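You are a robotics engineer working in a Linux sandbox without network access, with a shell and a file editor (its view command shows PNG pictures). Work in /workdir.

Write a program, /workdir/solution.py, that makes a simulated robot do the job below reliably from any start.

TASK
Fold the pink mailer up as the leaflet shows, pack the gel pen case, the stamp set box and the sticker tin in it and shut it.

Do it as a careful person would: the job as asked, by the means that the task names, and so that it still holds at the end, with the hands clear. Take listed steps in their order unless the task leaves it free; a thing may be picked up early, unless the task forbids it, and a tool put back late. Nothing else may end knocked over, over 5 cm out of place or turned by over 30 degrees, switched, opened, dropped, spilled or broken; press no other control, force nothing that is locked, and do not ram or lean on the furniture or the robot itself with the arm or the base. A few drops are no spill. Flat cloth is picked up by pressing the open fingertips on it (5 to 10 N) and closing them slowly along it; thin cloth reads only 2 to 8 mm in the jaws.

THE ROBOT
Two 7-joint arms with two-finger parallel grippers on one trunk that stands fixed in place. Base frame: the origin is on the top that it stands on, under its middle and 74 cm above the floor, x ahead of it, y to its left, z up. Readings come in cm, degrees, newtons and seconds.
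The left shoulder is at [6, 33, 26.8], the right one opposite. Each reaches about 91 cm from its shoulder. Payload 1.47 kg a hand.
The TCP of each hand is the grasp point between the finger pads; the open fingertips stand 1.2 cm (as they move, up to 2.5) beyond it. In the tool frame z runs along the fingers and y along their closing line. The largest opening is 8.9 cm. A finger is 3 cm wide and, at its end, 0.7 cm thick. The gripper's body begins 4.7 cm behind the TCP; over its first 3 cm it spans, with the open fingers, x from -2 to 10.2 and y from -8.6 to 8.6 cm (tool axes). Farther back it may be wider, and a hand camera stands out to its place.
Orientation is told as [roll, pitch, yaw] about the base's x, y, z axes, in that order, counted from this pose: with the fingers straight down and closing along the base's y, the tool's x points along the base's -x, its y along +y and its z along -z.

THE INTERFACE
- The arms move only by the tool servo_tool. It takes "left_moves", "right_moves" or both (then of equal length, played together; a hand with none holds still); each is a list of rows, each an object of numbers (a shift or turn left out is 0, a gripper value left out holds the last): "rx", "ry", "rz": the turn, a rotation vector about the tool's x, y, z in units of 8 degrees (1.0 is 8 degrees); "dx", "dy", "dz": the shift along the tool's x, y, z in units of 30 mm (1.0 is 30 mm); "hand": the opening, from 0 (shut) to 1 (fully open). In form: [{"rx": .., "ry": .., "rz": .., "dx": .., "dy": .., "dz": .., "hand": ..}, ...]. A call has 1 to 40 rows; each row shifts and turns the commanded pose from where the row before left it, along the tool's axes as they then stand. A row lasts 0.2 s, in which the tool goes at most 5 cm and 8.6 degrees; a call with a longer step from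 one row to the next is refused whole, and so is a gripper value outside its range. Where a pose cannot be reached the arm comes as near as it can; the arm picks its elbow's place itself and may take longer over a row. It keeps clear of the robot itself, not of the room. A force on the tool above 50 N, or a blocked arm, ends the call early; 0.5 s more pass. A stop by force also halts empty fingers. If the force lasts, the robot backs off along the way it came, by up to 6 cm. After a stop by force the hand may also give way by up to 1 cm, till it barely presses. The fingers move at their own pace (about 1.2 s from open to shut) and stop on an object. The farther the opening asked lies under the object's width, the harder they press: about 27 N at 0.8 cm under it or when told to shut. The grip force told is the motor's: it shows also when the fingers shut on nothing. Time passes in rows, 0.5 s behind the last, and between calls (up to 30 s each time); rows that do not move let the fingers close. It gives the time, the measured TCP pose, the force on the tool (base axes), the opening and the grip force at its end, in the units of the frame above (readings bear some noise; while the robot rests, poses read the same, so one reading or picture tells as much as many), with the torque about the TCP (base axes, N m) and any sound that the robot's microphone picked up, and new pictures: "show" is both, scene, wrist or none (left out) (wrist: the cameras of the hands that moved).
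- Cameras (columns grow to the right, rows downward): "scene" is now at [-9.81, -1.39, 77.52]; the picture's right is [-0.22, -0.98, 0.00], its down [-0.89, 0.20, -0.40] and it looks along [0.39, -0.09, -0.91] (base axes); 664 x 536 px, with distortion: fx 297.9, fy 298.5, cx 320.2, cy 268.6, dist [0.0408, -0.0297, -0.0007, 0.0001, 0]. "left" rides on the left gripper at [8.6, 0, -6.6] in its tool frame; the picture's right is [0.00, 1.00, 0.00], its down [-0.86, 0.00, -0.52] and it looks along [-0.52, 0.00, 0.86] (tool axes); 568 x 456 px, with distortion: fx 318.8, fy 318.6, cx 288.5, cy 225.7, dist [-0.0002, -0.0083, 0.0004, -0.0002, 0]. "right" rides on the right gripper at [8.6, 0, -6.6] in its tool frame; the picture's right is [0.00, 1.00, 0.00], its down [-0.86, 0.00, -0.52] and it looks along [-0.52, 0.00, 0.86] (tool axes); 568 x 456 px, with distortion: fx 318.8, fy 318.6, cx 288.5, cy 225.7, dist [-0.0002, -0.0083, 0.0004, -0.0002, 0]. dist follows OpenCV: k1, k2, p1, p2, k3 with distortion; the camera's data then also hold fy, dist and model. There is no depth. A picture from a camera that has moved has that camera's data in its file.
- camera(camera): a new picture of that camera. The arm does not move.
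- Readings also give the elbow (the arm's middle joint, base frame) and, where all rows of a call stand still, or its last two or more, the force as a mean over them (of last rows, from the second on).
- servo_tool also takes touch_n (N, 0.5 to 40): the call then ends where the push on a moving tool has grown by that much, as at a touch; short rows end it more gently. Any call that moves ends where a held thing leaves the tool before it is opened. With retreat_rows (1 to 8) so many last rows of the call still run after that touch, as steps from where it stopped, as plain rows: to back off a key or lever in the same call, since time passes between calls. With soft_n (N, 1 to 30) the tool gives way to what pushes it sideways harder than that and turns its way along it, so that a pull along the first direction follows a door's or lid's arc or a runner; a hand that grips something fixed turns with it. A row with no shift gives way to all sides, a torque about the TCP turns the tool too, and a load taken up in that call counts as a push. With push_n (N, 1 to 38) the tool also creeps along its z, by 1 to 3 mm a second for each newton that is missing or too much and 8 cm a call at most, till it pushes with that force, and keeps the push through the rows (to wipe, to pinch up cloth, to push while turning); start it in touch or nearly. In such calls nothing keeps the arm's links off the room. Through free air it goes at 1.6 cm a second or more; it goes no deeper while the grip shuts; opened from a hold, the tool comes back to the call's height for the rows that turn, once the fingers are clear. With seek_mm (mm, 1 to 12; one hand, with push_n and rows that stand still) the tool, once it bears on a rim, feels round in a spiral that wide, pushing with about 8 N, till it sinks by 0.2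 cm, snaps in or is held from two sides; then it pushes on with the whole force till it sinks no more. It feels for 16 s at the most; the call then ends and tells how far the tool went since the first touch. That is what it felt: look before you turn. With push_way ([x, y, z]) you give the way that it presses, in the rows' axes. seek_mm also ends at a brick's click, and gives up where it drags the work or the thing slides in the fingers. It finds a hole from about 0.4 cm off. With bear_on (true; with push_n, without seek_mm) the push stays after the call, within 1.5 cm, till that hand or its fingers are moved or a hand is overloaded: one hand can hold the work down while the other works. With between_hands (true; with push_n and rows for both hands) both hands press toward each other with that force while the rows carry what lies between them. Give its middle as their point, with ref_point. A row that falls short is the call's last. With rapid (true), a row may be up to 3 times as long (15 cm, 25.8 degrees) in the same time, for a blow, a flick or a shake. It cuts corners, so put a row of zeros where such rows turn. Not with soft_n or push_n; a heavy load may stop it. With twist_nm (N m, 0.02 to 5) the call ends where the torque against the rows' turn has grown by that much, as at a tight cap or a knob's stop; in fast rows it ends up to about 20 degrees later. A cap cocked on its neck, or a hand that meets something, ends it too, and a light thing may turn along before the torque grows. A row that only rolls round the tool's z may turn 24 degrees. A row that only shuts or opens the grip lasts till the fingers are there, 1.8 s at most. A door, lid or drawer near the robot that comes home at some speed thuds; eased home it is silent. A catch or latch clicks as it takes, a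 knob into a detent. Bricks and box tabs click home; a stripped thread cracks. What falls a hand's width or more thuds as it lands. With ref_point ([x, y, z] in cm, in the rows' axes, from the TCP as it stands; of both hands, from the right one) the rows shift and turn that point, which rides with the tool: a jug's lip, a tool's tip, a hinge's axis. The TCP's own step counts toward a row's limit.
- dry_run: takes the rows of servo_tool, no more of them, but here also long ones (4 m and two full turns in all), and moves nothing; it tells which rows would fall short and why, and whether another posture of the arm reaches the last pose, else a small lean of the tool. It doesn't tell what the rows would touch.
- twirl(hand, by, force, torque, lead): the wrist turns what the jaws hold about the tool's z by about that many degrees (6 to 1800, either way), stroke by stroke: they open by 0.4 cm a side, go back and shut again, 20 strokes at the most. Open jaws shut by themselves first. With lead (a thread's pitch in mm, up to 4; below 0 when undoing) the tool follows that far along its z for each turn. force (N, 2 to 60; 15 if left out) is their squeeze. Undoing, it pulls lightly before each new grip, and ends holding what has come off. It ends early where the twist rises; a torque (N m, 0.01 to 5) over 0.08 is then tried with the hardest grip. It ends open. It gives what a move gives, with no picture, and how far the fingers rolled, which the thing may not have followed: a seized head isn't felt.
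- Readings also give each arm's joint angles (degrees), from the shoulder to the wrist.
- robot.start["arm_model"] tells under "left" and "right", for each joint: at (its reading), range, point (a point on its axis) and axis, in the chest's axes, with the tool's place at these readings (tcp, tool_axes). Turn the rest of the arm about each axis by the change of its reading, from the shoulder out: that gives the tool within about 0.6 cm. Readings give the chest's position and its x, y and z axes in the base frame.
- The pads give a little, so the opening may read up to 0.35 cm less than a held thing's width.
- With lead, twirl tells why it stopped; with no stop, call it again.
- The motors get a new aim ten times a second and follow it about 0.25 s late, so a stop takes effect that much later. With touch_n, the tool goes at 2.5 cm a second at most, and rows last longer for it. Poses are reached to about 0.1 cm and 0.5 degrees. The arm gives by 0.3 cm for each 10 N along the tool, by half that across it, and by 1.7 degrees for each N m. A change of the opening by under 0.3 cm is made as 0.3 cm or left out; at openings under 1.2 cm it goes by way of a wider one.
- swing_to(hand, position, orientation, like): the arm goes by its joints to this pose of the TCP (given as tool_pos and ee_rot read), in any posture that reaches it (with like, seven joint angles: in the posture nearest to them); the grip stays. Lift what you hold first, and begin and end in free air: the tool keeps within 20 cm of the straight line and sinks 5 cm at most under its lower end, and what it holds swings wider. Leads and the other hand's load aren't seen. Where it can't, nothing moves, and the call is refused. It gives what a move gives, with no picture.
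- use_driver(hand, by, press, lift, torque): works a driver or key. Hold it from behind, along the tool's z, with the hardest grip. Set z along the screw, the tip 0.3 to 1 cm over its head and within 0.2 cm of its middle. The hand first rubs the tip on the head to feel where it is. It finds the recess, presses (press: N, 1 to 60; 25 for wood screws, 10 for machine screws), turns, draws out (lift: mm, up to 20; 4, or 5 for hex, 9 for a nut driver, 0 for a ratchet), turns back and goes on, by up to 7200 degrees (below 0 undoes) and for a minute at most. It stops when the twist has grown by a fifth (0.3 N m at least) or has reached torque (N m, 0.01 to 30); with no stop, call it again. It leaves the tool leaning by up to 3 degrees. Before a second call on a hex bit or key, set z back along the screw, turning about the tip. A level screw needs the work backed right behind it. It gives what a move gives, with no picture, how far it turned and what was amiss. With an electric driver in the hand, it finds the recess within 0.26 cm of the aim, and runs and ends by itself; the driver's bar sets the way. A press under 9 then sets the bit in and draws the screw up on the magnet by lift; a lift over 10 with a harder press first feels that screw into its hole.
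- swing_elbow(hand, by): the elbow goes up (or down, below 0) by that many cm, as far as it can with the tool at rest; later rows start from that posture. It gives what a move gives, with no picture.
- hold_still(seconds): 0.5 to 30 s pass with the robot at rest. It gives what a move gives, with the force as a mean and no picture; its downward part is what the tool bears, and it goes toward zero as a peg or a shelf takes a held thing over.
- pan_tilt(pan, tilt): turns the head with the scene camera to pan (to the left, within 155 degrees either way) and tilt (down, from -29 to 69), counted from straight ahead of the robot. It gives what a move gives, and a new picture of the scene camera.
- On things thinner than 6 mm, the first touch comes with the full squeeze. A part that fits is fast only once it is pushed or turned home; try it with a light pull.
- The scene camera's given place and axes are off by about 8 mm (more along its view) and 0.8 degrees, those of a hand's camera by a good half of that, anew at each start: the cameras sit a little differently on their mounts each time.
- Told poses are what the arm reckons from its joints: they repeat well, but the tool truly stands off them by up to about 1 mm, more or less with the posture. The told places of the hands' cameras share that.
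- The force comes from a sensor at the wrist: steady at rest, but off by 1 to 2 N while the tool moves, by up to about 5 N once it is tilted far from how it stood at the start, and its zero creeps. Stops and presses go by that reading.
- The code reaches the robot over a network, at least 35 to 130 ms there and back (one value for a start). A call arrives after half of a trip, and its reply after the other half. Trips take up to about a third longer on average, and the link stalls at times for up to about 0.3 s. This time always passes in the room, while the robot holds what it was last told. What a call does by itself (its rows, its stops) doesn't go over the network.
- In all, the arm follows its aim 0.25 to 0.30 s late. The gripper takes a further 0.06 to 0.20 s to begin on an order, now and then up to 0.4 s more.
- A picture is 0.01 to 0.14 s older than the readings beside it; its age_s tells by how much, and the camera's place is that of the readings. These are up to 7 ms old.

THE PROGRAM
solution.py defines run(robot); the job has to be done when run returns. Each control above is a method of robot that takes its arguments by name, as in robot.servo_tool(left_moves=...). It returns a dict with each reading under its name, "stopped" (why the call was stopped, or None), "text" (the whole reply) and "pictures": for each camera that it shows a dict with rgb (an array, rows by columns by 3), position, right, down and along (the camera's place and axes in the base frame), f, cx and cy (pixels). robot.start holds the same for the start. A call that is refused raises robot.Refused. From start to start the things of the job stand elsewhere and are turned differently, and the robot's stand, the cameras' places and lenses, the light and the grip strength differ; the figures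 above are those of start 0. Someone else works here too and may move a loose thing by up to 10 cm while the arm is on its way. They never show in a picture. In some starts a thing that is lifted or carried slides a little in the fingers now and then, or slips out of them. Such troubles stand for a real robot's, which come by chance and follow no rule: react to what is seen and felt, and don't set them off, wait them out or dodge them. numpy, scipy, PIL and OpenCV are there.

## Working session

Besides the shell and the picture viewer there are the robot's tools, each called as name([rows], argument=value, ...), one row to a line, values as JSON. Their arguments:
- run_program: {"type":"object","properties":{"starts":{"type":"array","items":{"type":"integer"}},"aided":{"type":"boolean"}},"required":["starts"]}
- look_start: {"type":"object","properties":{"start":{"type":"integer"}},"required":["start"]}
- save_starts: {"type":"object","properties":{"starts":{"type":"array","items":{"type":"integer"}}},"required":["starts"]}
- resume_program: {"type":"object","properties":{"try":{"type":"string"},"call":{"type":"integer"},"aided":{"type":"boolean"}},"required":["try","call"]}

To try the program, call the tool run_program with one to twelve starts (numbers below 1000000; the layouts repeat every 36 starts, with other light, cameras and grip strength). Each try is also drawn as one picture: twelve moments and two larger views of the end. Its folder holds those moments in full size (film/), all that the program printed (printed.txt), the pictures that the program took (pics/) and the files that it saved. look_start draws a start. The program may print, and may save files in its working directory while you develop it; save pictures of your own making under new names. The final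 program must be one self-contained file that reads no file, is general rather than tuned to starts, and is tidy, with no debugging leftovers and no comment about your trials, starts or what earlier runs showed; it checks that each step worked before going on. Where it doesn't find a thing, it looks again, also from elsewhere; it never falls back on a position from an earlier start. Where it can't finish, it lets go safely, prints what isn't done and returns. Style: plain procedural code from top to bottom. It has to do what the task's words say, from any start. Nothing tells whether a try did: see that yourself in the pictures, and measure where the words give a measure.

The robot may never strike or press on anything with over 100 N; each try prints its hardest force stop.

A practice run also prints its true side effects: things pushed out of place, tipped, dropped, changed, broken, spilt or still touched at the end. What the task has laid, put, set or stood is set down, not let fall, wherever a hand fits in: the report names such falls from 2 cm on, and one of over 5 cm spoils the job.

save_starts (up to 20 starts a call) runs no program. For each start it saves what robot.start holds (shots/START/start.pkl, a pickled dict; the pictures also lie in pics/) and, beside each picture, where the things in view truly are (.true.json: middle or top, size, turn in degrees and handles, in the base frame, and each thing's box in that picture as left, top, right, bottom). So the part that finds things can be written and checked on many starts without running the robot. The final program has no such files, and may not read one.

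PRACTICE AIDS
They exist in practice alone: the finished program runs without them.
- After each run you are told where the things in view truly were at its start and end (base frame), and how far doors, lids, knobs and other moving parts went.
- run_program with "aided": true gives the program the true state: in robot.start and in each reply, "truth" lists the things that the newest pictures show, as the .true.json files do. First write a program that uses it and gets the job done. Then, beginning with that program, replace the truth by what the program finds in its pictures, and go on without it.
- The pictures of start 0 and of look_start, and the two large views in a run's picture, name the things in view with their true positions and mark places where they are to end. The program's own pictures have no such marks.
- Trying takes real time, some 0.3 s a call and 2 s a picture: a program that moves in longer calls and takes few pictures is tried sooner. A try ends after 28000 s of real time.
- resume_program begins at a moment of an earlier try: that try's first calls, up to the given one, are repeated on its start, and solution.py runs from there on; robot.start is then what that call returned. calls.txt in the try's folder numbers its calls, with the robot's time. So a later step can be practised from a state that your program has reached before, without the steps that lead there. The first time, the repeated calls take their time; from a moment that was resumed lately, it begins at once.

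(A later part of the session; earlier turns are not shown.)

```bash
cd /workdir/src; cat e_ways.py f_plan.py
```

```text
# ---------------------------------------------------------------- the hands' ways round the mailer
# A way is a list of waypoints in the mailer's frame, for the left hand. The right hand takes its mirror image.

MIRROR = np.diag([1.0, -1.0, 1.0, 1.0])
RIM, LIFTED = 7.0, 75
HINGE = np.array([-HALF_DEPTH, 0, 6.89])


def sided(hand, way):
    return way if hand == 'left' else [(MIRROR @ T @ MIRROR, width) for T, width in way]


def leaning(lean, camera=X, ahead=0.0):
    """Tool axes with the wrist leaning out to the side, and perhaps a little to the front."""
    return turn(Y, ahead) @ tool_axes(Z * cos(lean) + Y * sin(lean), camera)


def pokes(points, lean=52, ahead=0.0):
    """Shut fingers that come in from the side."""
    return [fingers_at(point, leaning(lean, X, ahead)) for point in points]


def prop(point, axes):
    """Shut fingers with their lowest corner on a point."""
    return fingers_at(point, axes, 0.0, -np.sign(np.round(axes[2, :2], 3)) * [1.4, 0.6])


def pad(x, y, z, tilt, width=FULL, lean=0.0):
    """The front finger's tip on a point, the hand closing across the front wall."""
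    axes = leaning(lean, Y, tilt)
    return fingers_at([x, y, z], axes, width, (0, width / 2 * np.sign(axes[0, 1])))


def front_pinch(y=4.0, z=3.0, width=0.0, angle=90):
    """Fingers on either side of the front wall, which stands at an angle."""
    T, _ = fingers_at([HALF_DEPTH, y, z], leaning(15, Y), max(width, CARD))
    return about([HALF_DEPTH, 0, CARD / 2], Y, 90 - angle) @ T, width


def straddle(x, y, z, width):
    """Fingers on either side of a side wall."""
    return fingers_at([x, y, z], leaning(0, X, 4), width)


def roller(y, z, lean, width):
    """The inner finger's tip on a point, the hand closing across a side wall."""
    axes = leaning(lean, X, 4)
    return fingers_at([0.5, y, z], axes, width, (0, -np.sign(axes[1, 1]) * width / 2))


def on_rim(y, z):
    return fingers_at([0, y, z], leaning(20, Y), FULL, (-1.5, 0))


def edges(points, y=2.0, edge=-1, ahead=6):
    """The rear (-1) or front (1) lower corner of shut fingers on points (x, z)."""
    axes = leaning(50, X, ahead)
    return [fingers_at([x, y, z], axes, 0.0, (1.5 * edge, -0.65 * np.sign(axes[2, 1]))) for x, z in points]


LOOKOUT = pokes([(6, 17, 22)], 25)
WING_VIEW, LID_VIEW = pokes([(-6, 21, 19)], 42), pokes([(0, 22, 15)], 50)
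OVERLOOK = [fingers_at([-4, 11, 24], leaning(15, -Y))]
ON_FLOOR = fingers_at([0, 0, CARD], leaning(0), 7.0)


def lifting_way(y):
    """The front finger goes under the half raised front wall, carries its edge up and ends astride the wall."""
    y = min(y + 5, 4)
    way = [pad(13.5, y, 2, 15), pad(13, y, 0.25, 15)]
    for angle in (8, 16, 24, 32, 42, 52, 62, 73):
        x, z = HALF_DEPTH + 0.15 * sin(angle) + WALL * cos(angle), 0.15 - 0.15 * cos(angle) + WALL * sin(angle)
        bite, lag = np.interp(angle, [32, 50], [0.5, 0.1]), np.interp(angle, [8, 42, 73], [0.7, 0.9, 3.4])
        late = np.interp(angle, [42, 73], [0, 1])
        way.append(pad(x - bite - lag * sin(15) / cos(15), y + late * (4 - y), max(0.25, z - lag), 15, lean=15 * late))
    return way + [pad(6.75, 4, 2.85, 15, 1.5, 15), front_pinch(angle=LIFTED)]


def tipped(angle):
    """How the front wall moves when the floor is tipped over the back crease and the wall is kept nearly upright."""
    return (shift(z=-np.interp(angle, [60, 90], [0, 0.15])) @ about([-HALF_DEPTH, 0, CARD / 2], -Y, angle)
            @ about([HALF_DEPTH, 0, CARD / 2], -Y, min(5, angle / 9) - angle))


def ear_way(end, wall, up):
    """Round an ear of the front (1) or back (-1) wall, which stands at an angle, folding it in."""
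    sweep = [(-2.6 if end > 0 else -3.3, 13.3), (1.0, 13.1), (3.5, 11.6), (5.2, 9.6), (5.0, 7.5), (4.0, 5.9), (2.9, 5.2)]
    return pokes([(end * (HALF_DEPTH + up * cos(wall) - inside * sin(wall)), y,
                   CARD / 2 + up * sin(wall) + max(0, inside - 1.5) * cos(wall)) for inside, y in sweep])


TO_FRONT_EAR = pokes([(8.4, 16, 11)])
TO_BACK_EAR = pokes([(1, 6, 3), (0, 9, 3.5), (0, 12, 5), (-1, 17.5, 4), (-9.5, 17.5, 3)])
FROM_BACK_EAR = pokes([(-2, 5.4, 3), (-1.2, 5.4, 9), (0, 17.5, 11)])
RIGHTING_BACK = pokes([(-15, 17.5, 12), (-15, 12.8, 12), (-6, 12.8, 13.5), (-11, 12.8, 13.5), (-11, 17.5, 13.5), (0, 17.5, 13)])
UNDER_SIDE = [roller(26, 11, 42, 0), roller(25, 2.8, 42, 0), roller(21.6, 2.8, 42, 0)]
SIDE_UP = [roller(9.7 + 12.3 * cos(a), 12.3 * sin(a), 43, np.interp(a, [10, 85], [0, 5.0])) for a in (25, 40, 55, 70, 85)]
SIDE_OVER = [roller(*row) for row in (
    (9.0, 11.0, 40, 5.0), (7.4, 10.0, 30, 4.8), (6.6, 8.8, 20, 4.6), (6.5, 7.0, 10, 4.5), (6.5, 5.8, 0, 4.4), (6.5, 4.2, 0, 3.9),
    (6.5, 2.3, 0, 3.5), *[(9.8 - width, 2.3, 0, width) for width in np.arange(3.1, 1.2, -0.3)], (8.75, 2.3, 0, 1.0))]


def wing_way(lid):
    """Round a wing of the lid, which leans forward by an angle, folding it in; and the way out again.
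    The push begins low down and far out, where it bends the wing's crease sooner than the lid's."""
    sweep = [(7, 19, 5.6), (-3.6, 19, 2.7), (-3.6, 12.5, 2.7), (0, 12.5, 2.7), (1.8, 11.7, 2.9), (3.2, 10.5, 3.8), (4.6, 8.6, 5.0),
             (4.8, 6.3, 5.6), (3.6, 4.6, 5.6), (2.0, 3.8, 5.6)]
    out = [(5.7, 4.5, 5.6), (8.2, 7, 5.6), (8.7, 17, 5.6)]
    return [pokes(apply(about(HINGE, Y, lid), HINGE + part)) for part in (sweep, out)]


def bending_way():
    """Against the lid's inside, bending it back."""
    spots = [apply(about(HINGE, Y, angle), HINGE + [1.7, 3.8, 6.5]) for angle in (0, -20, -40, -62)]
    return pokes([(1, 15, 14), (0, 3.8, 13.4)] + spots, ahead=18)


def lid_spot(lid, along):
    """A point (x, z) on the lid's outside."""
    return apply(about(HINGE, Y, lid), HINGE + [-CARD / 2, 0, along])[::2]


def behind_lid(lid):
    return [edges([lid_spot(lid - 15, 9.5)], y, 1, 0)[0] for y in (19, 6)]


TUCK_BEND = edges([(9.7, 7.3), (9.7, 4.5), (9.7, 1.8), (8.9, 2.6), (8.0, 4.0), (6.9, 5.8), (5.8, 7.4), (4.4, 7.8)])
TUCK_ROUND = edges([(6.5, 7.6), (10, 8), (10.5, 14), (6.3, 14.5)])
TUCK_IN = edges([(6.3, 12), (5.6, 10.9), (4.5, 10.6), (3.1, 10.7), (3.3, 9.6), (3.8, 8.4), (4.3, 7.5)])
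LID_HOME = edges([lid_spot(a, 10) for a in (58, 70, 78, 85, 90, 91.5)], 2, 1, 0)


def item_grasp(end, lean):
    """Fingers across an item, in the frame under its middle, with the camera over one end and the wrist leaning to the other."""
    axes = tool_axes(Z * cos(lean) - end * X * sin(lean), end * X)
    return pose([0, 0, 0.4 + 1.5 * sin(lean)], axes)


# ---------------------------------------------------------------- choosing where to work

COLUMNS = np.array([(6.0, 33.0, 6.3), (6.0, -33.0, 6.3), (-7.0, 0.0, 5.5)])
COARSE_HAND = np.array([(0, 0, 1.2, 1.6), (0, 3, -6.5, 3.2), (0, -3, -6.5, 3.2), (8.8, 0, -6.8, 3.0), (0, 0, -13, 5.5), (0, 0, -25, 5.2)])
STEPS = np.array([1.5, 1.5, 6.0])
# For each stage: the panels that lie flat, and how far forward the floor needs the table under it.
FLAT, WALLED, FORMED = ('floor', 'outer', 'inner', 'back', 'wing', 'tuck'), ('floor', 'outer', 'inner'), ('floor',)
BORNE = {FLAT: 0.0, WALLED: 3.5, FORMED: 4.5}


def inside_table(dark):
    """How far each spot is inside the table's edges. They are square to each other, and the dark floor shows beyond them."""
    cells = plane(MAP_CORNER, MAP_SIZE, 1.0, 0.0)[..., :2]

    def edge(angle, floor):
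        out = cells @ [cos(angle), sin(angle)]
        steps = np.correlate(np.histogram(out[floor], np.arange(0.5, 120))[0], np.repeat([-1, 1], 4))
        return steps.max(), np.argmax(steps) + 4.0 - out

    longest = max(range(360), key=lambda angle: edge(angle, dark)[0])
    inside = np.full(dark.shape, 100.0)
    for angle in longest + np.arange(0, 360, 90):
        step, gap = edge(angle, dark & (inside > 1))
        if step > 50:
            inside = np.minimum(inside, gap)
    return inside


def map_room(pictures, B):
    """Notes how far each spot of the table is from its edge and from the low and the tall things on it."""
    seen, pink, dark, table = (layer > 0.5 for layer in map_layers(pictures))
    cells = plane(MAP_CORNER, MAP_SIZE, 1.0, 0.0)
    blank = np.zeros(seen.shape, np.uint8)
    for corners in BLANK_OUTLINES:
        cv2.fillPoly(blank, [np.round(apply(B, [(*p, 0) for p in corners])[:, 1::-1] - MAP_CORNER[::-1]).astype(np.int32)], 1)
    STATE['room'] = {'table': inside_table(dark & (cells[..., 0] > -5))}
    things = (STATE['room']['table'] > 1) & seen & ~table & ~dark & ~ndimage.binary_dilation(blank, iterations=3)
    things = ndimage.binary_opening(things, np.ones((2, 2)))
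    low = np.min([np.linalg.norm(cells - I[:3, 3], axis=-1) for I in STATE['items'].values()], 0) < 12
    for name, mask in (('low', things & low), ('tall', things & ~low)):
        mask[0, 0] = True
        mask = ndimage.binary_fill_holes(ndimage.binary_closing(mask, iterations=2) | mask)
        STATE['room'][name] = ndimage.distance_transform_edt(~mask) - ndimage.distance_transform_edt(mask)


def room(name, points):
    cells = (points[..., :2] - MAP_CORNER).reshape(-1, 2).T
    return ndimage.map_coordinates(STATE['room'][name], cells, order=1, mode='nearest').reshape(points.shape[:-1])


def column_gap(points):
    return np.min([np.hypot(points[..., 0] - x, points[..., 1] - y) - radius for x, y, radius in COLUMNS], 0)


def leeway(hand, frames, way, shortest=SHORTEST):
    """For each frame, the least room (cm) that the arm has along a way: to its limits, the robot and the things around."""
    least = np.full(len(frames), np.inf)
    radii = COARSE_HAND[:, 3]
    for T, _ in way:
        poses = frames @ T
        length, balls = stretch(hand, poses), carried(poses, COARSE_HAND[:, :3])
        gaps = [column_gap(balls) - radii - 3] + [np.hypot(np.maximum(room(name, balls), 0), np.maximum(balls[..., 2] - top, 0)) - radii + 1.5
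                                                   for name, top in (('low', 1.5), ('tall', 8))]
        least = np.min([least, LONGEST + 1 - length, length - shortest, (174 - np.abs(wrist_roll(hand, poses))) / 5, *np.min(gaps, 2)], 0)
    return least


def worry(gap, wanted=3.0):
    return np.maximum(wanted - gap, 0) ** 2 + 25 * np.maximum(-gap, 0)


def unease(hand, frames, way, shortest=SHORTEST):
    return worry(leeway(hand, frames, sided(hand, way), shortest))


def lying_points(names):
    """Points round the edges of those panels whose names hold one of these words."""
    numbers = [number for number, name in enumerate(PANELS) if any(word in name for word in names)]
    return RIM_POINTS[np.isin(RIM_PANEL, numbers), 0][::6]


def crowding(frames, names):
    """How badly these panels, lying flat, would run into things, or the floor over the table's edge."""
    points = carried(frames, lying_points(names))
    corners = carried(frames, [(x, y, 0) for x in (-HALF_DEPTH, BORNE[names]) for y in (-HALF_WIDTH, HALF_WIDTH)])
    return 2 * worry(np.minimum(room('low', points), room('tall', points)).min(1) - 0.5, 2.0) + worry(room('table', corners).min(1), 2.0)


def lifting_choices():
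    """Props on the floor for the helping hand, each with the place, nearly in line, where the leading hand pushes on the front edge."""
    return [(prop([-3.7, y, CARD], turn(Z, back) @ leaning(lean)), 3.5 - y)
            for lean in (35, 48) for y in (4.5, 8.0, 1.0) for back in (30, 5, 55)]


def tipping_choices():
    """Props on the back wall for the helping hand."""
    return [prop([-10.5, y, CARD], turn(Z, back) @ leaning(lean, -Y)) for lean, back, y in ((40, 45, 5), (48, 30, 6), (48, 12, 7.5))]


def lifting_unease(lead, frames):
    leading = {y: unease(lead, frames, [pad(13, y, 0, 3), lifting_way(y)[0], front_pinch(angle=LIFTED)], UPRIGHT_SHORTEST) for y in (2.5, -1.0, -4.5)}
    return np.array([unease(OTHER[lead], frames, [spot]) + leading[y] + 0.2 * k for k, (spot, y) in enumerate(lifting_choices())])


def tipping_unease(lead, frames):
    way = [(tipped(angle) @ front_pinch()[0], 0) for angle in (0, 90, 138)]
    swept = column_gap(carried(frames, lying_points(('tuck', 'wing', 'back ear', 'inner')))).min(1)
    return (np.array([unease(OTHER[lead], frames, [spot]) + k for k, spot in enumerate(tipping_choices())])
            + unease(lead, frames, way, UPRIGHT_SHORTEST) + worry(swept - 0.5, 2.0))


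def walls_unease(lead, frames):
    both = ear_way(1, 90, 3)[::6] + TO_BACK_EAR[-1:] + ear_way(-1, 80, 1.5)[::6] + [UNDER_SIDE[1], SIDE_UP[-1], SIDE_OVER[-1]]
    return unease(lead, frames, both + [front_pinch(), bending_way()[-1]]) + unease(OTHER[lead], frames, both + RIGHTING_BACK[:2])


def grasps():
    return [item_grasp(end, lean) for lean in (0, 20) for end in (1, -1)]


def grasp_leeway(hand, frames):
    """For each grasp and each frame of an item, the room that the arm has, less a toll for leaning."""
    return np.array([leeway(hand, frames, [(shift(z=z) @ G @ shift(z=-2), 0) for z in (3, 12)]) - (k >= 2) for k, G in enumerate(grasps())])


def closing_unease(lead, frames):
    wing = [wing_way(-20)[0][k] for k in (1, 2, -1)]
    total = unease(lead, frames, wing + [front_pinch(2), *behind_lid(-20), TUCK_BEND[2], LID_HOME[-1]])
    total += unease(OTHER[lead], frames, wing + [on_rim(9.1, RIM)])
    putting = {hand: grasp_leeway(hand, frames @ flat_pose(0, 0, 90)).reshape(2, 2, -1).max(1) for hand in HANDS}
    for I in STATE['items'].values():
        taking = {hand: grasp_leeway(hand, I[None]).reshape(2, 2, 1).max(1) for hand in HANDS}
        total += worry(np.max([np.minimum(taking[hand], putting[hand]) for hand in HANDS], (0, 1))) / 2
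        x, y, _ = np.einsum('nji,nj->in', frames[:, :3, :3], I[:3, 3] - frames[:, :3, 3])
        total += worry(np.hypot(np.maximum(np.abs(x + 3) - 8.5, 0), np.maximum(np.abs(y) - 14.2, 0)) - 7, 5.0) / 3
    return total


def grid_round(B, turns=11):
    """Poses of the mailer round its present one."""
    offsets = np.stack(np.meshgrid(*[np.arange(-n, n + 1) for n in (16, 22, turns)], indexing='ij'), -1)
    spots = offsets * STEPS + [B[0, 3], B[1, 3], yaw_of(B)]
    frames = np.tile(np.eye(4), (spots.size // 3, 1, 1))
    frames[:, :2, 3] = spots.reshape(-1, 3)[:, :2]
    frames[:, :3, :3] = Rotation.from_euler('z', spots.reshape(-1, 3)[:, 2:], degrees=True).as_matrix()
    return spots, frames


def cheapest_path(spots, toll, cost):
    """The poses from the grid's middle to where the cost, with the tolls on the way there, is least."""
    toll, cost = toll.reshape(spots.shape[:3]), cost.reshape(spots.shape[:3])
    start = tuple(np.array(toll.shape) // 2)
    strides = 0.1 * np.linalg.norm(np.indices((3, 3, 3)) - 1, axis=0)
    total = np.full(toll.shape, 1e9)
    total[start] = 0.0
    for _ in range(60):
        total = np.minimum(total, ndimage.grey_erosion(total, structure=-strides, mode='nearest') + toll)
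    cell = np.unravel_index(np.argmin(total + cost + 2 * (total > 0)), total.shape)
    STATE['planned'] = round(total[cell], 1), round(cost[cell], 1)  # dev
    path = [spots[cell]]
    padded = np.pad(total, 1, constant_values=1e9)
    while cell != start:
        near = padded[tuple(slice(c, c + 3) for c in cell)] + strides
        near[1, 1, 1] = 1e9
        cell = tuple(np.array(cell) + np.unravel_index(np.argmin(near), near.shape) - 1)
        path.append(spots[cell])
    path = np.array(path[::-1])
    path[1:-1] = (path[:-2] + path[1:-1] + path[2:]) / 3
    return [flat_pose(*spot) for spot in path[1:]]


def plan_slide(lead, lying):
    """Where to slide the mailer by its front wall for the next stage, with an eye on the later ones."""
    spots, frames = grid_round(STATE['box'])
    crowded = crowding(frames, lying)
    cost = closing_unease(lead, frames)
    if lying != FORMED:
        cost = 0.2 * np.minimum(cost, 30) + walls_unease(lead, frames)
    if lying == FLAT:
        cost = 0.2 * np.minimum(cost, 30) + tipping_unease(lead, frames).min(0)
    x, y, yaw = spots.reshape(-1, 3).T
    askew = (yaw / 25) ** 2 + (np.maximum(33 - x, 0) / 5) ** 2 + (np.maximum(np.abs(y) - 30, 0) / 12) ** 2
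    pinch = front_pinch(angle=LIFTED if lying == FLAT else 90)
    return cheapest_path(spots, 0.05 * (crowded + unease(lead, frames, [pinch], UPRIGHT_SHORTEST)), cost + crowded + askew)


def starting_unease(lead, frames):
    return lifting_unease(lead, frames).min(0) + unease(OTHER[lead], frames, LOOKOUT) / 8 + 6 * (SIDE[lead] * frames[:, 1, 3] < 0)


def plan_drag(hand):
    """Where to drag the flat blank so that both hands get at it. Dragging does not turn it."""
    spots, frames = grid_round(STATE['box'], 0)
    crowded = crowding(frames, FLAT)
    cost = np.min([starting_unease(lead, frames) for lead in HANDS], 0)
    return cheapest_path(spots, 0.1 * (crowded + unease(hand, frames, [ON_FLOOR])), cost + crowded)
```

```bash
cd /workdir/src; sed -n 1,330p g_steps.py
```

```text
# ---------------------------------------------------------------- finding things

def in_place(hand, way):
    return placed(STATE['box'], sided(hand, way))


def follow(hand, way, step=3.0, swivel=8.0):
    if not move(hand, in_place(hand, way), step, swivel):
        raise Trouble(f'the {hand} hand could not go its way')


def go_to(hand, way, height=0.0):
    """Brings a hand through free air to a waypoint by the mailer."""
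    if not travel(hand, eased(hand, in_place(hand, way)[0]), height):
        raise Trouble(f'the {hand} hand could not get to its place')


def raised(waypoint, height):
    return shift(z=height) @ waypoint[0], waypoint[1]


def survey():
    """Looks over the table from above until the blank and the things to pack are found."""
    move_hands({hand: [(aim(hand)[0], 0.0)] for hand in HANDS})
    pictures, fits = [], {name: (0.0, None) for name in ITEMS}
    for x, y, z, lean, enough in ((38, 36, 45, 15, 2.0), (46, 36, 45, 38, 0.42), (36, 20, 32, 15, 0.42), (30, 58, 45, 15, 0.38), (52, 20, 45, 30, 0.3)):
        for hand in HANDS:
            waypoint = sided(hand, [fingers_at([x, y, z], tool_axes(Z * cos(lean) - X * sin(lean), X))])[0]
            if len(pictures) < 2 and swing(hand, waypoint) or travel(hand, waypoint):
                pictures.append(take_picture(hand))
                for name in ITEMS:
                    fits[name] = max(fits[name], find_item(pictures[-1], name, MAP_CORNER, MAP_SIZE, 0.4), key=lambda fit: fit[0])
        note('survey', [round(float(fit), 2) for fit, _ in fits.values()])
        B = find_blank(pictures) if all(fit > enough for fit, _ in fits.values()) else None
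        if B is not None:
            STATE['items'] = {name: I for name, (_, I) in fits.items()}
            STATE['box'] = fit_mailer(pictures, B, {})[0]
            map_room(pictures[:4], STATE['box'])
            return
    raise Trouble('the blank or one of the things to pack is not to be seen')


def look(hand, loose=(), picture=None):
    """Updates the mailer's pose and its loose creases from a hand's camera. Tells whether it was seen well."""
    picture = picture or take_picture(hand)
    B, folds, rough = STATE['box'], STATE['folds'], not STATE['mount'][hand].any()
    fits = [fit_mailer([picture], B, folds, loose, rough)]
    if fits[0][3] < 0.75:
        guesses = [(B, dict(folds, **{name: folds.get(name, 0) + change})) for name in loose[:1] for change in (-45, -30, -15, 15, 30)]
        fits += [fit_mailer([picture], *guess, loose, rough) for guess in guesses + [(search_mailer(picture, B, folds), folds)]]
    B, folds, _, share = max(fits, key=lambda fit: fit[3] + 0.1 * (fit is fits[0]))
    STATE['share'] = share  # dev
    if share > 0.5:
        STATE['box'], STATE['folds'] = B, folds
    return share > 0.5


def calibrate(lead):
    """Views the flat blank from two sides with each camera, to learn where it lies and how the cameras sit."""
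    for _ in range(3):
        pictures, poses = [], []
        for hand in (lead, OTHER[lead]):
            if within_reach(hand, LOOKOUT):
                travel(hand, eased(hand, in_place(hand, LOOKOUT)[0]))
        for hand in (lead, OTHER[lead]):
            for way in (OVERLOOK, LOOKOUT):
                if within_reach(hand, way) and travel(hand, eased(hand, in_place(hand, way)[0])):
                    untwist(hand)
                    picture = take_picture(hand)
                    if look(hand, picture=picture):
                        pictures.append(picture)
                        poses.append(STATE['box'])
        if len(poses) > 1 and max(pose_gap(B, poses[-1]) for B in poses) < 2.5:
            B, _, mounts, share = fit_mailer(pictures, STATE['box'], {}, calibrate=True)
            note('calibrated', len(pictures), round(share, 2), {h: m.round(1) for h, m in mounts.items()})
            if share > 0.7:
                STATE['box'], STATE['mount'] = B, mounts
                return
    raise Trouble('the blank is not to be seen well enough')


# ---------------------------------------------------------------- folding the tray

def set_folds(**angles):
    STATE['folds'].update({name.replace('_', ' '): angle for name, angle in angles.items()})


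def feel_down(hand, push, depth, step):
    """Lowers a hand step by step, by a depth at most, until it bears on something with this force."""
    zero = force(hand)[2]
    for _ in range(int(depth / step)):
        nudge(hand, -step * Z)
        if force(hand)[2] - zero > push:
            return


def drag():
    """Where the flat blank lies too near or too far, drags it by its floor. Gives the hand that is to lead."""
    for _ in range(6):
        before = STATE['box']
        cost, lead = min((starting_unease(hand, before[None])[0], hand) for hand in HANDS)
        hand = max(HANDS, key=lambda hand: leeway(hand, before[None], [ON_FLOOR])[0])
        path = plan_drag(hand)[:7] if cost > 12 else []
        note('lead', lead, round(cost), [np.round([*B[:2, 3], yaw_of(B)]) for B in [STATE['box']] + path[-1:]], STATE.get('planned'))
        if len(path) < 2:
            break
        go_to(hand, [raised(ON_FLOOR, 20)])
        if look(hand) and pose_gap(before, STATE['box']) < 3:
            follow(hand, [raised(ON_FLOOR, 0.6)])
            press_down(hand, 11)
            G = inverse(before) @ aim(hand)[0]
            move(hand, [(B @ G, ON_FLOOR[1]) for B in path], 1.5)
            nudge(hand, 20 * Z)
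            STATE['box'] = path[len(path) * 2 // 3]
        if not look(hand):
            check(hand)
    return lead


def lift_front(hand, y):
    """Raises the front wall by friction on its edge, gets a finger under it and pinches it. Tells whether it is held."""
    follow(hand, [pad(13.0, y, 1.0, 3), pad(12.9, y, 0.25, 3)])
    feel_down(hand, 2.5, 0.5, 0.12)
    for inward, down in ((1.0, 0.25), (0.35, 0.1)):
        nudge(hand, STATE['box'][:3, :3] @ [-inward, 0, -down], 0.2)
    arc = [pad(HALF_DEPTH + WALL * cos(a) - 0.9, y, (WALL - 0.5) * sin(a) - 0.25, 3) for a in (4, 10, 20, 30, 42)]
    for way, step in ((arc, 0.5), ([pad(13.5, y, 4, 3)] + lifting_way(y)[:-2], 3.0), (lifting_way(y)[-2:], 0.5)):
        if not move(hand, in_place(hand, way), step):
            return False
    return 0.15 < grip(hand, 0) < 0.6


def raise_front(lead, attempt):
    """One hand pins the floor while the other raises the front wall. Each attempt pins it in another way."""
    helper = OTHER[lead]
    spot, y = lifting_choices()[np.argsort(lifting_unease(lead, STATE['box'][None])[:, 0])[attempt]]
    before = STATE['box']
    go_to(lead, [pad(13.4, y + 4, 13, 3)])
    go_to(helper, [raised(spot, 8)])
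    if not look(lead) or pose_gap(before, STATE['box']) > 2:
        return False
    pinned = move(helper, in_place(helper, [raised(spot, 0.4)]), 2.0) and press_down(helper, 26)
    held = pinned and look(lead) and lift_front(lead, y)
    nudge(helper, 10 * Z)
    if held:
        set_folds(front=LIFTED)
    else:
        grip(lead, FULL)
        nudge(lead, 9 * Z)
    return held


def holding(hand, least=0.15):
    if opening(hand) < least:
        raise Trouble(f'the mailer has slipped from the {hand} hand')


def slide(lead, lying):
    """Slides the mailer by its front wall to a good place for the next stage; the other hand goes along above it."""
    helper = OTHER[lead]
    path = plan_slide(lead, lying)
    note('plan', lying[-1], len(path), [np.round([*B[:2, 3], yaw_of(B)]) for B in path[-1:]], STATE['planned'])
    if path:
        go_to(helper, LOOKOUT)
        G = inverse(STATE['box']) @ aim(lead)[0]
        move_hands({lead: [(B @ G, 0.0) for B in path], helper: [eased(helper, placed(B, sided(helper, LOOKOUT))[0]) for B in path]}, 2.2, 6.0)
        STATE['box'] = measured(lead) @ inverse(G)
        STATE['box'] = flat_pose(*STATE['box'][:2, 3], yaw_of(STATE['box']))
        holding(lead)
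    return bool(path)


def within_reach(hand, way):
    return leeway(hand, np.eye(4)[None], [eased(hand, in_place(hand, way)[0])])[0] > -1


def check(hand, loose=()):
    """Looks at the mailer from the side, and from above if that shows too little. Gives the picture."""
    for way in (LOOKOUT, pokes([(12, 18, 28)], 15), pokes([(8, 6, 36)], 0)):
        if within_reach(hand, way):
            go_to(hand, way)
            untwist(hand)
            picture = take_picture(hand)
            if look(hand, loose, picture):
                return picture
    raise Trouble('the mailer is not to be seen as it should be')


def own_grip(hand):
    """The pose that a hand holds in the mailer's frame, as the left hand's."""
    return sided(hand, [(inverse(STATE['box']) @ aim(hand)[0], 0.0)])[0][0]


def tip_floor(lead):
    """Tips the floor over the pinned back wall, so far that the crease keeps most of a right angle, and lays it down again."""
    helper, G, zero = OTHER[lead], own_grip(lead), force(lead)[2]
    spot = tipping_choices()[np.argmin(tipping_unease(lead, STATE['box'][None]))]
    go_to(helper, [raised(spot, 12)])
    follow(helper, [raised(spot, 3), raised(spot, 0.4)])
    if not press_down(helper, 15):
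        raise Trouble('the back wall could not be pinned')
    follow(lead, [(tipped(a) @ G, 0.0) for a in np.linspace(0, 105, 12)[1:]])
    # Once the helper has gone, only the pressure on the floor keeps the back wall from sliding.
    sunk = 0.0
    while sunk < 0.7 and force(lead)[2] - zero < 11:
        sunk += 0.12
        nudge(lead, -0.12 * Z)
    follow(helper, [(shift(-0.5, 0.5, 1.7) @ spot[0], 0.0), (shift(-4, 15, 20) @ spot[0], 0.0)])
    go_to(helper, pokes([(4, 21, 24)], 25))
    for angles in ((110, 115), (120, 125), (130, 134, 138)):
        note('  tip', angles[0], round(sunk, 2), force(lead).round())
        if not move(lead, in_place(lead, [(shift(z=-sunk * (138 - a) / 33) @ tipped(a) @ G, 0.0) for a in angles])) or force(lead)[2] - zero > 30:
            break
    else:
        wait(10)
    follow(lead, [(tipped(a) @ G, 0.0) for a in np.linspace(angles[0], 0, 14)[1:]])


def raise_back(lead):
    helper = OTHER[lead]
    follow(lead, [(about([HALF_DEPTH, 0, CARD / 2], Y, LIFTED - 90) @ own_grip(lead), 0.0)], 1.0, 4.0)
    set_folds(front=90)
    check(helper)
    for _ in range(3):
        tip_floor(lead)
        holding(lead)
        set_folds(back=66)
        check(helper, ('back',))
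        if STATE['folds']['back'] > 57:
            return
    raise Trouble('the back wall does not stay up')


def fold_ears(hand, up):
    """Folds the two ears on one side in, far enough to spring back to a right angle."""
    follow(hand, TO_FRONT_EAR + ear_way(1, 90, 3))
    wait(3)
    follow(hand, TO_BACK_EAR + ear_way(-1, min(STATE['folds']['back'] + 3, 90), up))
    wait(3)
    follow(hand, FROM_BACK_EAR)
    set_folds(**{hand + ' front ear': 92, hand + ' back ear': 92})


def take_ears(hand):
    """Pinches the two folded ears and takes the mailer over from the other hand. The front wall is first made to lean
    like the back wall; pressing the ears down then rights both."""
    other, angle = OTHER[hand], np.clip(STATE['folds']['back'], 77.5, 79.5)
    hinge = STATE['box'] @ about([HALF_DEPTH, 0, CARD / 2], Y, 90 - angle) @ inverse(STATE['box'])
    move(other, placed(hinge, [aim(other)]), 1.0, 4.0)
    follow(hand, [straddle(0, 9, 10, 4.0), straddle(0, 9, 2.0, 4.0)])
    follow(hand, [straddle(0, 9.1, 2.0, 1.0)], 0.5)
    grip(hand, 0)
    holding(hand)
    grip(other, 3)
    nudge(other, 8 * Z)
    zero = force(hand)[2]
    feel_down(hand, 4, 1.6, 0.2)
    goal = measured(hand)[2, 3] - 0.085 * (89 - angle)
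    for _ in range(12):
        over = measured(hand)[2, 3] - goal
        if over < 0.1 or force(hand)[2] - zero > 25:
            break
        nudge(hand, -np.clip(over - 0.15, 0.1, 0.3) * Z)
    note('  pressed', round(force(hand)[2] - zero), round(measured(hand)[2, 3] - goal, 2), round(measured(hand)[2, 3] - 2.4, 2))
    nudge(hand, (measured(hand)[2, 3] - aim(hand)[0][2, 3] - 0.05) * Z, 0.3)
    set_folds(back=88, front=88)


def roll_side(hand):
    """Raises a side wall, rolls it over the ears and presses its tabs into the floor, while the other hand holds the far side."""
    other = OTHER[hand]
    G = own_grip(other)
    follow(hand, UNDER_SIDE[:1])
    follow(other, [(shift(z=1.5) @ about([0, HALF_WIDTH, 0], -X, 8) @ G, 0.0)], 1.0, 3.0)
    follow(hand, UNDER_SIDE[1:], 2.0)
    follow(other, [(G, 0.0)], 1.0, 3.0)
    holding(other)
    follow(hand, SIDE_UP, 2.0)
    clicks = STATE['clicks']
    follow(hand, SIDE_OVER, 1.0)
    grip(hand, 0)
    note('side', hand, 'width', opening(hand), 'clicks', STATE['clicks'] - clicks)
    nudge(hand, -0.3 * Z)
    grip(hand, 3)
    follow(hand, [straddle(0.5, 9.25, 9, 3), straddle(0.5, 9.2, 8.7, 0)])
    grip(hand, 0)
    follow(hand, [straddle(0.5, 9.2, 7.6, 0)])
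    press_down(hand, 22)
    nudge(hand, 2.5 * Z)
    note('  clicks', STATE['clicks'] - clicks)
    if STATE['clicks'] == clicks:
        raise Trouble(f'the tabs of the {hand} side have not clicked home')
    set_folds(**{f'{hand} {name}': 90 for name in ('outer', 'top', 'inner', 'front ear', 'back ear')})


def take_side(hand):
    """Pinches a finished side wall and takes the mailer over from the other hand."""
    other = OTHER[hand]
    follow(hand, [straddle(0.5, 9.25, 9.5, 3.5)])
    grip(hand, 3.5)
    follow(hand, [straddle(0.5, 9.25, 2.3, 3.5)])
    follow(hand, [straddle(0.5, 9.25, 2.3, 1.3)], 0.5)
    grip(hand, 0)
    holding(hand, 0.6)
    grip(other, 3)
    follow(other, [straddle(0, 9.25, 10, 3)])


def bend_lid_back(hand):
    """Leaves the lid leaning back, to make room for a hand in the tray."""
    follow(hand, bending_way())
    wait(3)
    follow(hand, bending_way()[3:4] + pokes([(0, 5, 14.5), (2, 16, 15)]))
    set_folds(lid=-21)


def take_front(hand, y):
    go_to(hand, [front_pinch(y, 10.5, 2.4)])
    grip(hand, 2.4)
    follow(hand, [front_pinch(y, 3, 2.4)])
    follow(hand, [front_pinch(y)])
    grip(hand, 0)
    holding(hand)


def let_go(hand):
    grip(hand, 2.4)
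    nudge(hand, 8 * Z)
```

```bash
cd /workdir/src; sed -n 330,650p g_steps.py
```

```text
def fold_tray():
    """Folds the blank into an open tray. Gives the hand that has led."""
    for attempt in range(6):
        lead = drag()
        calibrate(lead)
        if raise_front(lead, attempt):
            break
    else:
        raise Trouble('the front wall could not be raised')
    helper = OTHER[lead]
    slide(lead, FLAT)
    raise_back(lead)
    if slide(lead, WALLED):
        check(helper, ('back',))
    fold_ears(helper, 1.5)
    follow(helper, RIGHTING_BACK)
    set_folds(back=79)
    check(helper, ('back',))
    take_ears(helper)
    check(lead)
    bend_lid_back(lead)
    check(lead, ('lid',))
    fold_ears(lead, 1.8)
    check(lead, ('lid',))
    roll_side(lead)
    take_side(lead)
    check(helper, ('lid',))
    roll_side(helper)
    set_folds(front=89, back=89)
    check(helper, ('lid',))
    let_go(lead)
    if plan_slide(lead, FORMED):
        take_front(lead, 4)
        slide(lead, FORMED)
        let_go(lead)
    return lead


# ---------------------------------------------------------------- packing

OVER_RIM, OVER_LID = 10.0, 29.0


def lid_gap(way, load):
    """How far a hand keeps from the lid on a way, with a load of this length in its fingers."""
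    points = rim_points(STATE['box'], STATE['folds'])[:, 0]
    points = points[points[:, 2] > RIM + 1]
    gaps = []
    for T, width in way:
        balls = np.vstack([hand_balls(width), [(x * max(load / 2 - 1.5, 0), 0, 1.5, 2.8 * bool(load)) for x in (-1, 0, 1)]])
        gaps.append(np.min(np.linalg.norm(apply(T, balls[:, :3])[:, None] - points, axis=-1) - balls[:, 3:]))
    return min(gaps)


def cross(hand, waypoint, load=0.0):
    """Takes a hand to a waypoint, by the side of the mailer or else over its lid."""
    here, B = aim(hand), STATE['box']
    ends = apply(inverse(B), [here[0][:3, 3], waypoint[0][:3, 3]])
    inner = np.argmin(np.linalg.norm(ends[:, :2], axis=1))
    T, width = (here, waypoint)[inner]
    asides = [[eased(hand, (B @ shift(x, y * np.sign(ends[1 - inner, 1])) @ inverse(B) @ T, width))] for x, y in ((1, 20), (3, 27))]
    for stops in [[]] + asides:
        way = sum((round_shoulder(hand, a, b) for a, b in zip([here] + stops, stops + [waypoint])), [])
        rows = split_into_rows({hand: way}, 2.0, 10.0)[hand]
        clear = lid_gap(rows, load) > min(3.0, lid_gap([here, waypoint], load) - 0.5)
        if clear and stretch(hand, np.array([T for T, _ in rows])).min() > UPRIGHT_SHORTEST:
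            note('  cross low', len(stops), round(lid_gap(rows, load), 1))
            if move(hand, way, 3.5, 8.4, carrying=bool(load)) or STATE['reply']['stopped']:
                return not STATE['reply']['stopped']
            break
    note('  cross high')
    return travel(hand, waypoint, OVER_LID, 3.5, bool(load))


def park(hand):
    """Puts a hand out to its side, where it leaves the table to the other one."""
    waypoint = sided(hand, [fingers_at([38, 66, 32], tool_axes(Z, X))])[0]
    if pose_gap(aim(hand)[0], waypoint[0]) > 1 and not travel(hand, waypoint, OVER_LID):
        raise Trouble(f'the {hand} hand could not get out of the way')


def spot_item(picture, name, reach=14.0):
    """Updates an item's pose from a picture, if it shows near its last place. Gives how far off it was, or None."""
    last = STATE['items'][name]
    margin, base = reach + 9, last[2, 3]
    fit, I = find_item(picture, name, last[:2, 3] - margin, (2 * margin,) * 2, 0.3, base)
    if fit > 0.3:
        fit, I = find_item(picture, name, I[:2, 3] - 10, (20, 20), 0.1, base, yaw_of(I) + np.arange(-6, 7))
    STATE['fit'] = fit  # dev
    if fit < 0.45:
        note('  item not seen', round(fit, 2))
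        return None
    STATE['items'][name] = I = I @ flat_pose(0, 0, 180 * (last[:3, 0] @ I[:3, 0] < 0))
    check_item(name, I, pose_gap(last, I))  # dev
    return pose_gap(last, I)


def choose_grasp(I, target):
    """The hand and its grasp on an item that leave the arm the most room, there and at the target."""
    choices = []
    for hand in HANDS:
        taking = grasp_leeway(hand, I[None])[:, 0]
        putting = grasp_leeway(hand, np.array([target, target @ flat_pose(0, 0, 180)])).max(1)
        choices += [(min(a, b, 8) + 0.01 * (a + b) - (k >= 2) * 3, hand, G) for k, (a, b, G) in enumerate(zip(taking, putting, grasps()))]
    return max(choices, key=lambda choice: choice[0])[1:]


def pick(hand, name, G):
    """Looks at an item on the way down to it, grips it and lifts it. Gives the hand's pose in its frame, or None."""
    width = ITEMS[name][0][1]
    wide = width + (1.0 if inside(name) else 2.2)

    def over(height, gap=wide):
        T = STATE['items'][name] @ G
        return eased(hand, fingers_at(T[:3, 3] + height * Z, T[:3, :3], gap))

    if not cross(hand, over(13)):
        return None
    off = spot_item(take_picture(hand), name)
    if off is None:
        seek_item(hand, name)
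    if off is None or off > 4 or not move(hand, [over(4)]):
        return None
    off = spot_item(take_picture(hand), name)
    if off is not None and off < 3 and move(hand, [over(3), over(2)]):
        zero = force(hand)[2]
        if move(hand, [over(0)], 1.0) and force(hand)[2] - zero < 4 + 20 * inside(name):
            move(hand, [over(0, width)], 0.5)
            if abs(grip(hand, 0) - width) < 0.45:
                held = inverse(STATE['items'][name]) @ aim(hand)[0]
                if nudge(hand, (OVER_RIM - STATE['items'][name][2, 3]) * Z, 2.0, carrying=True):
                    return held
    note('  pick failed', force(hand).round())
    grip(hand, wide)
    nudge(hand, 10 * Z)
    return None


def seek_item(hand, name):
    """Looks for an item from higher up, round its last place and then over the whole table."""
    last = STATE['items'][name]
    for x, y in (last[:2, 3], (34, 25 * SIDE[hand]), (40, 0), (25, 55 * SIDE[hand])):
        if travel(hand, eased(hand, fingers_at([x + 5, y, 36], tool_axes(Z, X))), OVER_LID):
            fit, I = find_item(take_picture(hand), name, MAP_CORNER, MAP_SIZE, 0.4, 0.0)
            if fit > 0.36:
                STATE['items'][name] = I
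                return
    raise Trouble(f'the {name} is not to be seen')


def inside(name):
    x, y, _ = apply(inverse(STATE['box']), STATE['items'][name][:3, 3])
    return abs(x) < HALF_DEPTH - 1.5 and abs(y) < HALF_WIDTH - 3


def packed(name):
    """Whether an item lies in the tray, clear of where the lid's wings and its tuck flap will go."""
    x, y, _ = np.abs(apply(inverse(STATE['box']) @ STATE['items'][name], [(*p, 0) for p in oblong(*ITEMS[name][0][:2])])).T
    return x.max() < 4.4 and y.max() < 7.3


def put(hand, name, held, level):
    """Carries an item to the tray, sets it down and looks at the two. The deeper the hand goes, the farther it keeps from the lid."""
    length, width, _ = ITEMS[name][0]

    def over(height, aside=0.0):
        return eased(hand, (shift(z=height) @ there @ held @ shift(aside), aim(hand)[1]))

    for _ in range(3):
        places = [STATE['box'] @ flat_pose(1.2 - 0.3 * level, 0, yaw, level) for yaw in (90, -90)]
        there = max(places, key=lambda F: leeway(hand, F[None], [(held, 0)])[0])
        down = cross(hand, over(OVER_RIM - level), length) and move(hand, [over(2.5)], 2.0, carrying=True, touch_n=12)
        down = down and move(hand, [over(0.25)], 1.0, carrying=True)
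        note('  put', down, opening(hand), force(hand).round())
        if down or opening(hand) < width - 0.6 or 'left the tool' in (STATE['reply']['stopped'] or ''):
            break
        nudge(hand, (OVER_LID - measured(hand)[2, 3]) * Z, carrying=True)
        look(hand, ('lid',))
    else:
        raise Trouble(f'the {name} does not go into the tray')
    STATE['items'][name] = flat_pose(*(measured(hand) @ inverse(held))[:2, 3], yaw_of(there), level * down)
    grip(hand, width + 0.8)
    nudge(hand, max(12 - measured(hand)[2, 3], 3) * Z)
    cross(hand, over(19, 3))
    picture = take_picture(hand)
    if not look(hand, (), picture):
        check(hand, ('lid',))
    if spot_item(picture, name) is None:
        seek_item(hand, name)
    note('  in box', np.round([*(inverse(STATE['box']) @ STATE['items'][name])[:2, 3], yaw_of(inverse(STATE['box']) @ STATE['items'][name]) % 180], 1))


def pack_item(name, level):
    for _ in range(6):
        hand, G = choose_grasp(STATE['items'][name], STATE['box'] @ flat_pose(0, 0, 90, level))
        note('  with', hand)
        park(OTHER[hand])
        untwist(hand)
        held = pick(hand, name, G)
        if held is not None:
            put(hand, name, held, level)
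        if packed(name):
            return
    raise Trouble(f'the {name} could not be packed')


def pack():
    level = CARD
    for name in ITEMS:
        pack_item(name, level)
        level += ITEMS[name][0][2]


# ---------------------------------------------------------------- shutting

def sticks_out(picture, angles):
    """Whether a picture shows pink where the mailer would reach with some creases at these angles, but should not."""
    wanted, other = (silhouette(picture, STATE['box'], dict(STATE['folds'], **changes)) for changes in ({}, angles))
    region = (other > 0) & (cv2.dilate(wanted, np.ones((11, 11))) == 0) & (picture['free'] > 0)
    note('  sticks out', region.sum(), np.sum(picture['pink'][region] > 0.2))
    return np.sum(picture['pink'][region] > 0.2) > 0.35 * max(region.sum(), 200)


def fold_wing(hand):
    for _ in range(3):
        check(hand, ('lid',))
        sweep, out = wing_way(STATE['folds']['lid'])
        follow(hand, sweep)
        wait(4)
        follow(hand, out + pokes([(0, 21, 17)], 42) + WING_VIEW)
        set_folds(**{hand + ' wing': 97})
        if not sticks_out(take_picture(hand), {hand + ' wing': 25}):
            return
    raise Trouble(f'the {hand} wing of the lid does not stay folded')


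def hold_by_rim(hand):
    go_to(hand, [on_rim(13, 12)])
    grip(hand, FULL)
    follow(hand, [on_rim(9.1, 9), on_rim(9.1, 7.7)])
    if not press_down(hand, 26):
        raise Trouble('the tray could not be held down')


def tuck_flap(hand):
    """Pushes the lid down, bends its flap and leads that behind the front wall."""
    start = STATE['folds']['lid']
    follow(hand, behind_lid(start))
    follow(hand, edges([lid_spot(a, 9.5) for a in (*np.arange(start, 80, 15), 80, 89)], 6, 1, 0), 2.0)
    wait(6)
    follow(hand, edges([(8.9, 7.2)]) + TUCK_BEND, 1.0)
    wait(2)
    follow(hand, TUCK_ROUND, 2.0)
    follow(hand, TUCK_IN, 1.0)
    follow(hand, edges([(7, 8), (7, 14)]))


def press_lid(hand):
    """Presses the lid home and tells whether it stays there."""
    follow(hand, edges([(4, 15)], 2, 1, 0))
    follow(hand, LID_HOME, 1.0)
    wait(6)
    nudge(hand, 8 * Z)
    set_folds(lid=90, tuck=90)
    follow(hand, LID_VIEW)
    picture = take_picture(hand)
    return not any(sticks_out(picture, angles) for angles in ({'lid': 55, 'tuck': 50}, {'lid': 74}))


def shut(lead):
    helper = OTHER[lead]
    for hand in HANDS:
        go_to(hand, LOOKOUT, 24)
    check(lead, ('lid',))
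    take_front(lead, 2)
    fold_wing(helper)
    hold_by_rim(helper)
    let_go(lead)
    fold_wing(lead)
    check(lead, ('lid',))
    for _ in range(4):
        if STATE['folds'].get('tuck', 0) < 80:
            tuck_flap(lead)
        if press_lid(lead):
            return
        set_folds(lid=58, tuck=55)
        check(lead, ('tuck', 'lid'))
    raise Trouble('the lid does not stay shut')


def stand_clear():
    """Sets down what a hand still carries, lets go and raises both hands."""
    for hand in HANDS:
        take_measured_aim(hand)
        if aim(hand)[1] == 0 and opening(hand) > 3:
            nudge(hand, -measured(hand)[2, 3] * Z, 1.0, touch_n=6)
        if aim(hand)[1] == 0 and opening(hand) > 0.15:
            grip(hand, min(opening(hand) + 2.5, FULL))
    for hand in HANDS:
        nudge(hand, max(24 - measured(hand)[2, 3], 0) * Z)


def run(robot):
    begin(robot)
    to_do = ['folding the mailer', 'packing it', 'shutting it']
    try:
        survey()
        lead = fold_tray()
        to_do.pop(0)
        pack()
        to_do.pop(0)
        shut(lead)
        print('Done: the mailer is folded, packed and shut.')
    except (Trouble, robot.Refused) as why:
        note('TROUBLE', why)
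        print(f'Not done: {", ".join(to_do)}; {why}.')
    stand_clear()
```

```bash
cd /workdir; ls runs | tail -12; ls runs/075_start13 runs/075_start13/pics | head -40; cat dev/r5.py; cat dev/r10.py; cat dev/ed.py; cat dev/tape.py
```

```text
072_start13
072_start15
072_start4
072_start9
073_start13
074_start15
075_start0
075_start10
075_start13
075_start15
075_start4
075_start9
runs/075_start13:
calls.txt
film
film.png
log.txt
pics
printed.txt
shots.pkl
solution.py
tape.pkl

runs/075_start13/pics:
000_left.json
000_left.png
000_right.json
000_right.png
000_scene.json
000_scene.png
004_left.json
004_left.png
007_right.json
007_right.png
009_left.json
009_left.png
012_right.json
012_right.png
014_left.json
014_left.png
017_right.json
017_right.png
020_left.json
020_left.png
023_right.json
023_right.png
026_left.json
026_left.png
029_right.json
029_right.png
from off import *
ims=[]
for run in sys.argv[1:]:
    S=[s for s in load(run) if s['tag'].startswith('survey')]
    P=[old(s) for s in S]
    for p in P: print(run,p['hand'],[round(float(find_item(p,n,MAP_CORNER,MAP_SIZE,0.4)[0]),2) for n in ITEMS]); ims.append(p['rgb'])
    for k in range(4,len(P)+1,2): print(k,find_blank(P[:k]) is not None)
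sheet(ims,4,0.55)
from tape import *
import re,os
for d in sorted(glob.glob('/workdir/runs/0[67]*_start*')):
    L=open(d+'/log.txt').read() if os.path.exists(d+'/log.txt') else ''
    m=re.search(r'c(\d+)\] == take_ears (\w+)[\s\S]*?c(\d+)\]   pressed (.*)\n(.*)',L)
    if not m or '  L(' in L: continue
    a,h,b=int(m[1]),m[2],int(m[3]); T=tape(d.split('/')[-1]); R=[T[k][1] for k in range(a+6,b+2)]; z0=R[0][h+'_tool_pos']
    bk=re.findall(r'back=(\d+)',L[:m.start()])[-2:]
    print(d[14:],bk,f"g{R[0][h+'_gripper_force']:.0f}",' '.join(f"{z0[2]-r[h+'_tool_pos'][2]:.2f}/{r[h+'_wrist_force'][2]:.0f}" for r in R[1:]),'|',m[5].split('true')[1][:60], re.findall(r'width (\S+)',L))
import re, os
os.chdir('/workdir/src')
def sub(f, a, b, n=1):
    s=open(f).read(); assert s.count(a)>=1, (f,a); assert n!=1 or s.count(a)==1,(f,a,s.count(a)); open(f,'w').write(s.replace(a,b))
def fn(f, name, new):
    s=open(f).read(); i=s.index('def '+name+'('); rest=s[i:]; j=re.search(r'\n\n\n(?=\S)|\n*\Z', rest).start()
    open(f,'w').write(s[:i]+new.strip('\n')+(rest[j:] if new.strip() else rest[j:].lstrip('\n')))
A,B,D,E,F,G='a_core.py','b_arm.py','d_sight.py','e_ways.py','f_plan.py','g_steps.py'
import pickle,sys,glob,numpy as np
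def tape(run):
    out=[]
    with open(glob.glob(f'/workdir/runs/{run}*/tape.pkl')[0],'rb') as f:
        try:
            while 1: out.append(pickle.load(f))
        except EOFError: return out
if __name__=='__main__':
    T=tape(sys.argv[1]); h=sys.argv[2]; last=None
    for k,(n,r) in enumerate(T):
        if isinstance(r,dict) and int(sys.argv[3])<=k<=int(sys.argv[4]) and h+'_joint angles' in r:
            j=np.round(r[h+'_joint angles']).astype(int)
            if last is None or np.abs(j-last).max()>int(sys.argv[5]): print(k,n[:5],round(r['time']),j,np.round(r[h+'_tool_pos']),np.round(r[h+'_elbow'])); last=j
```

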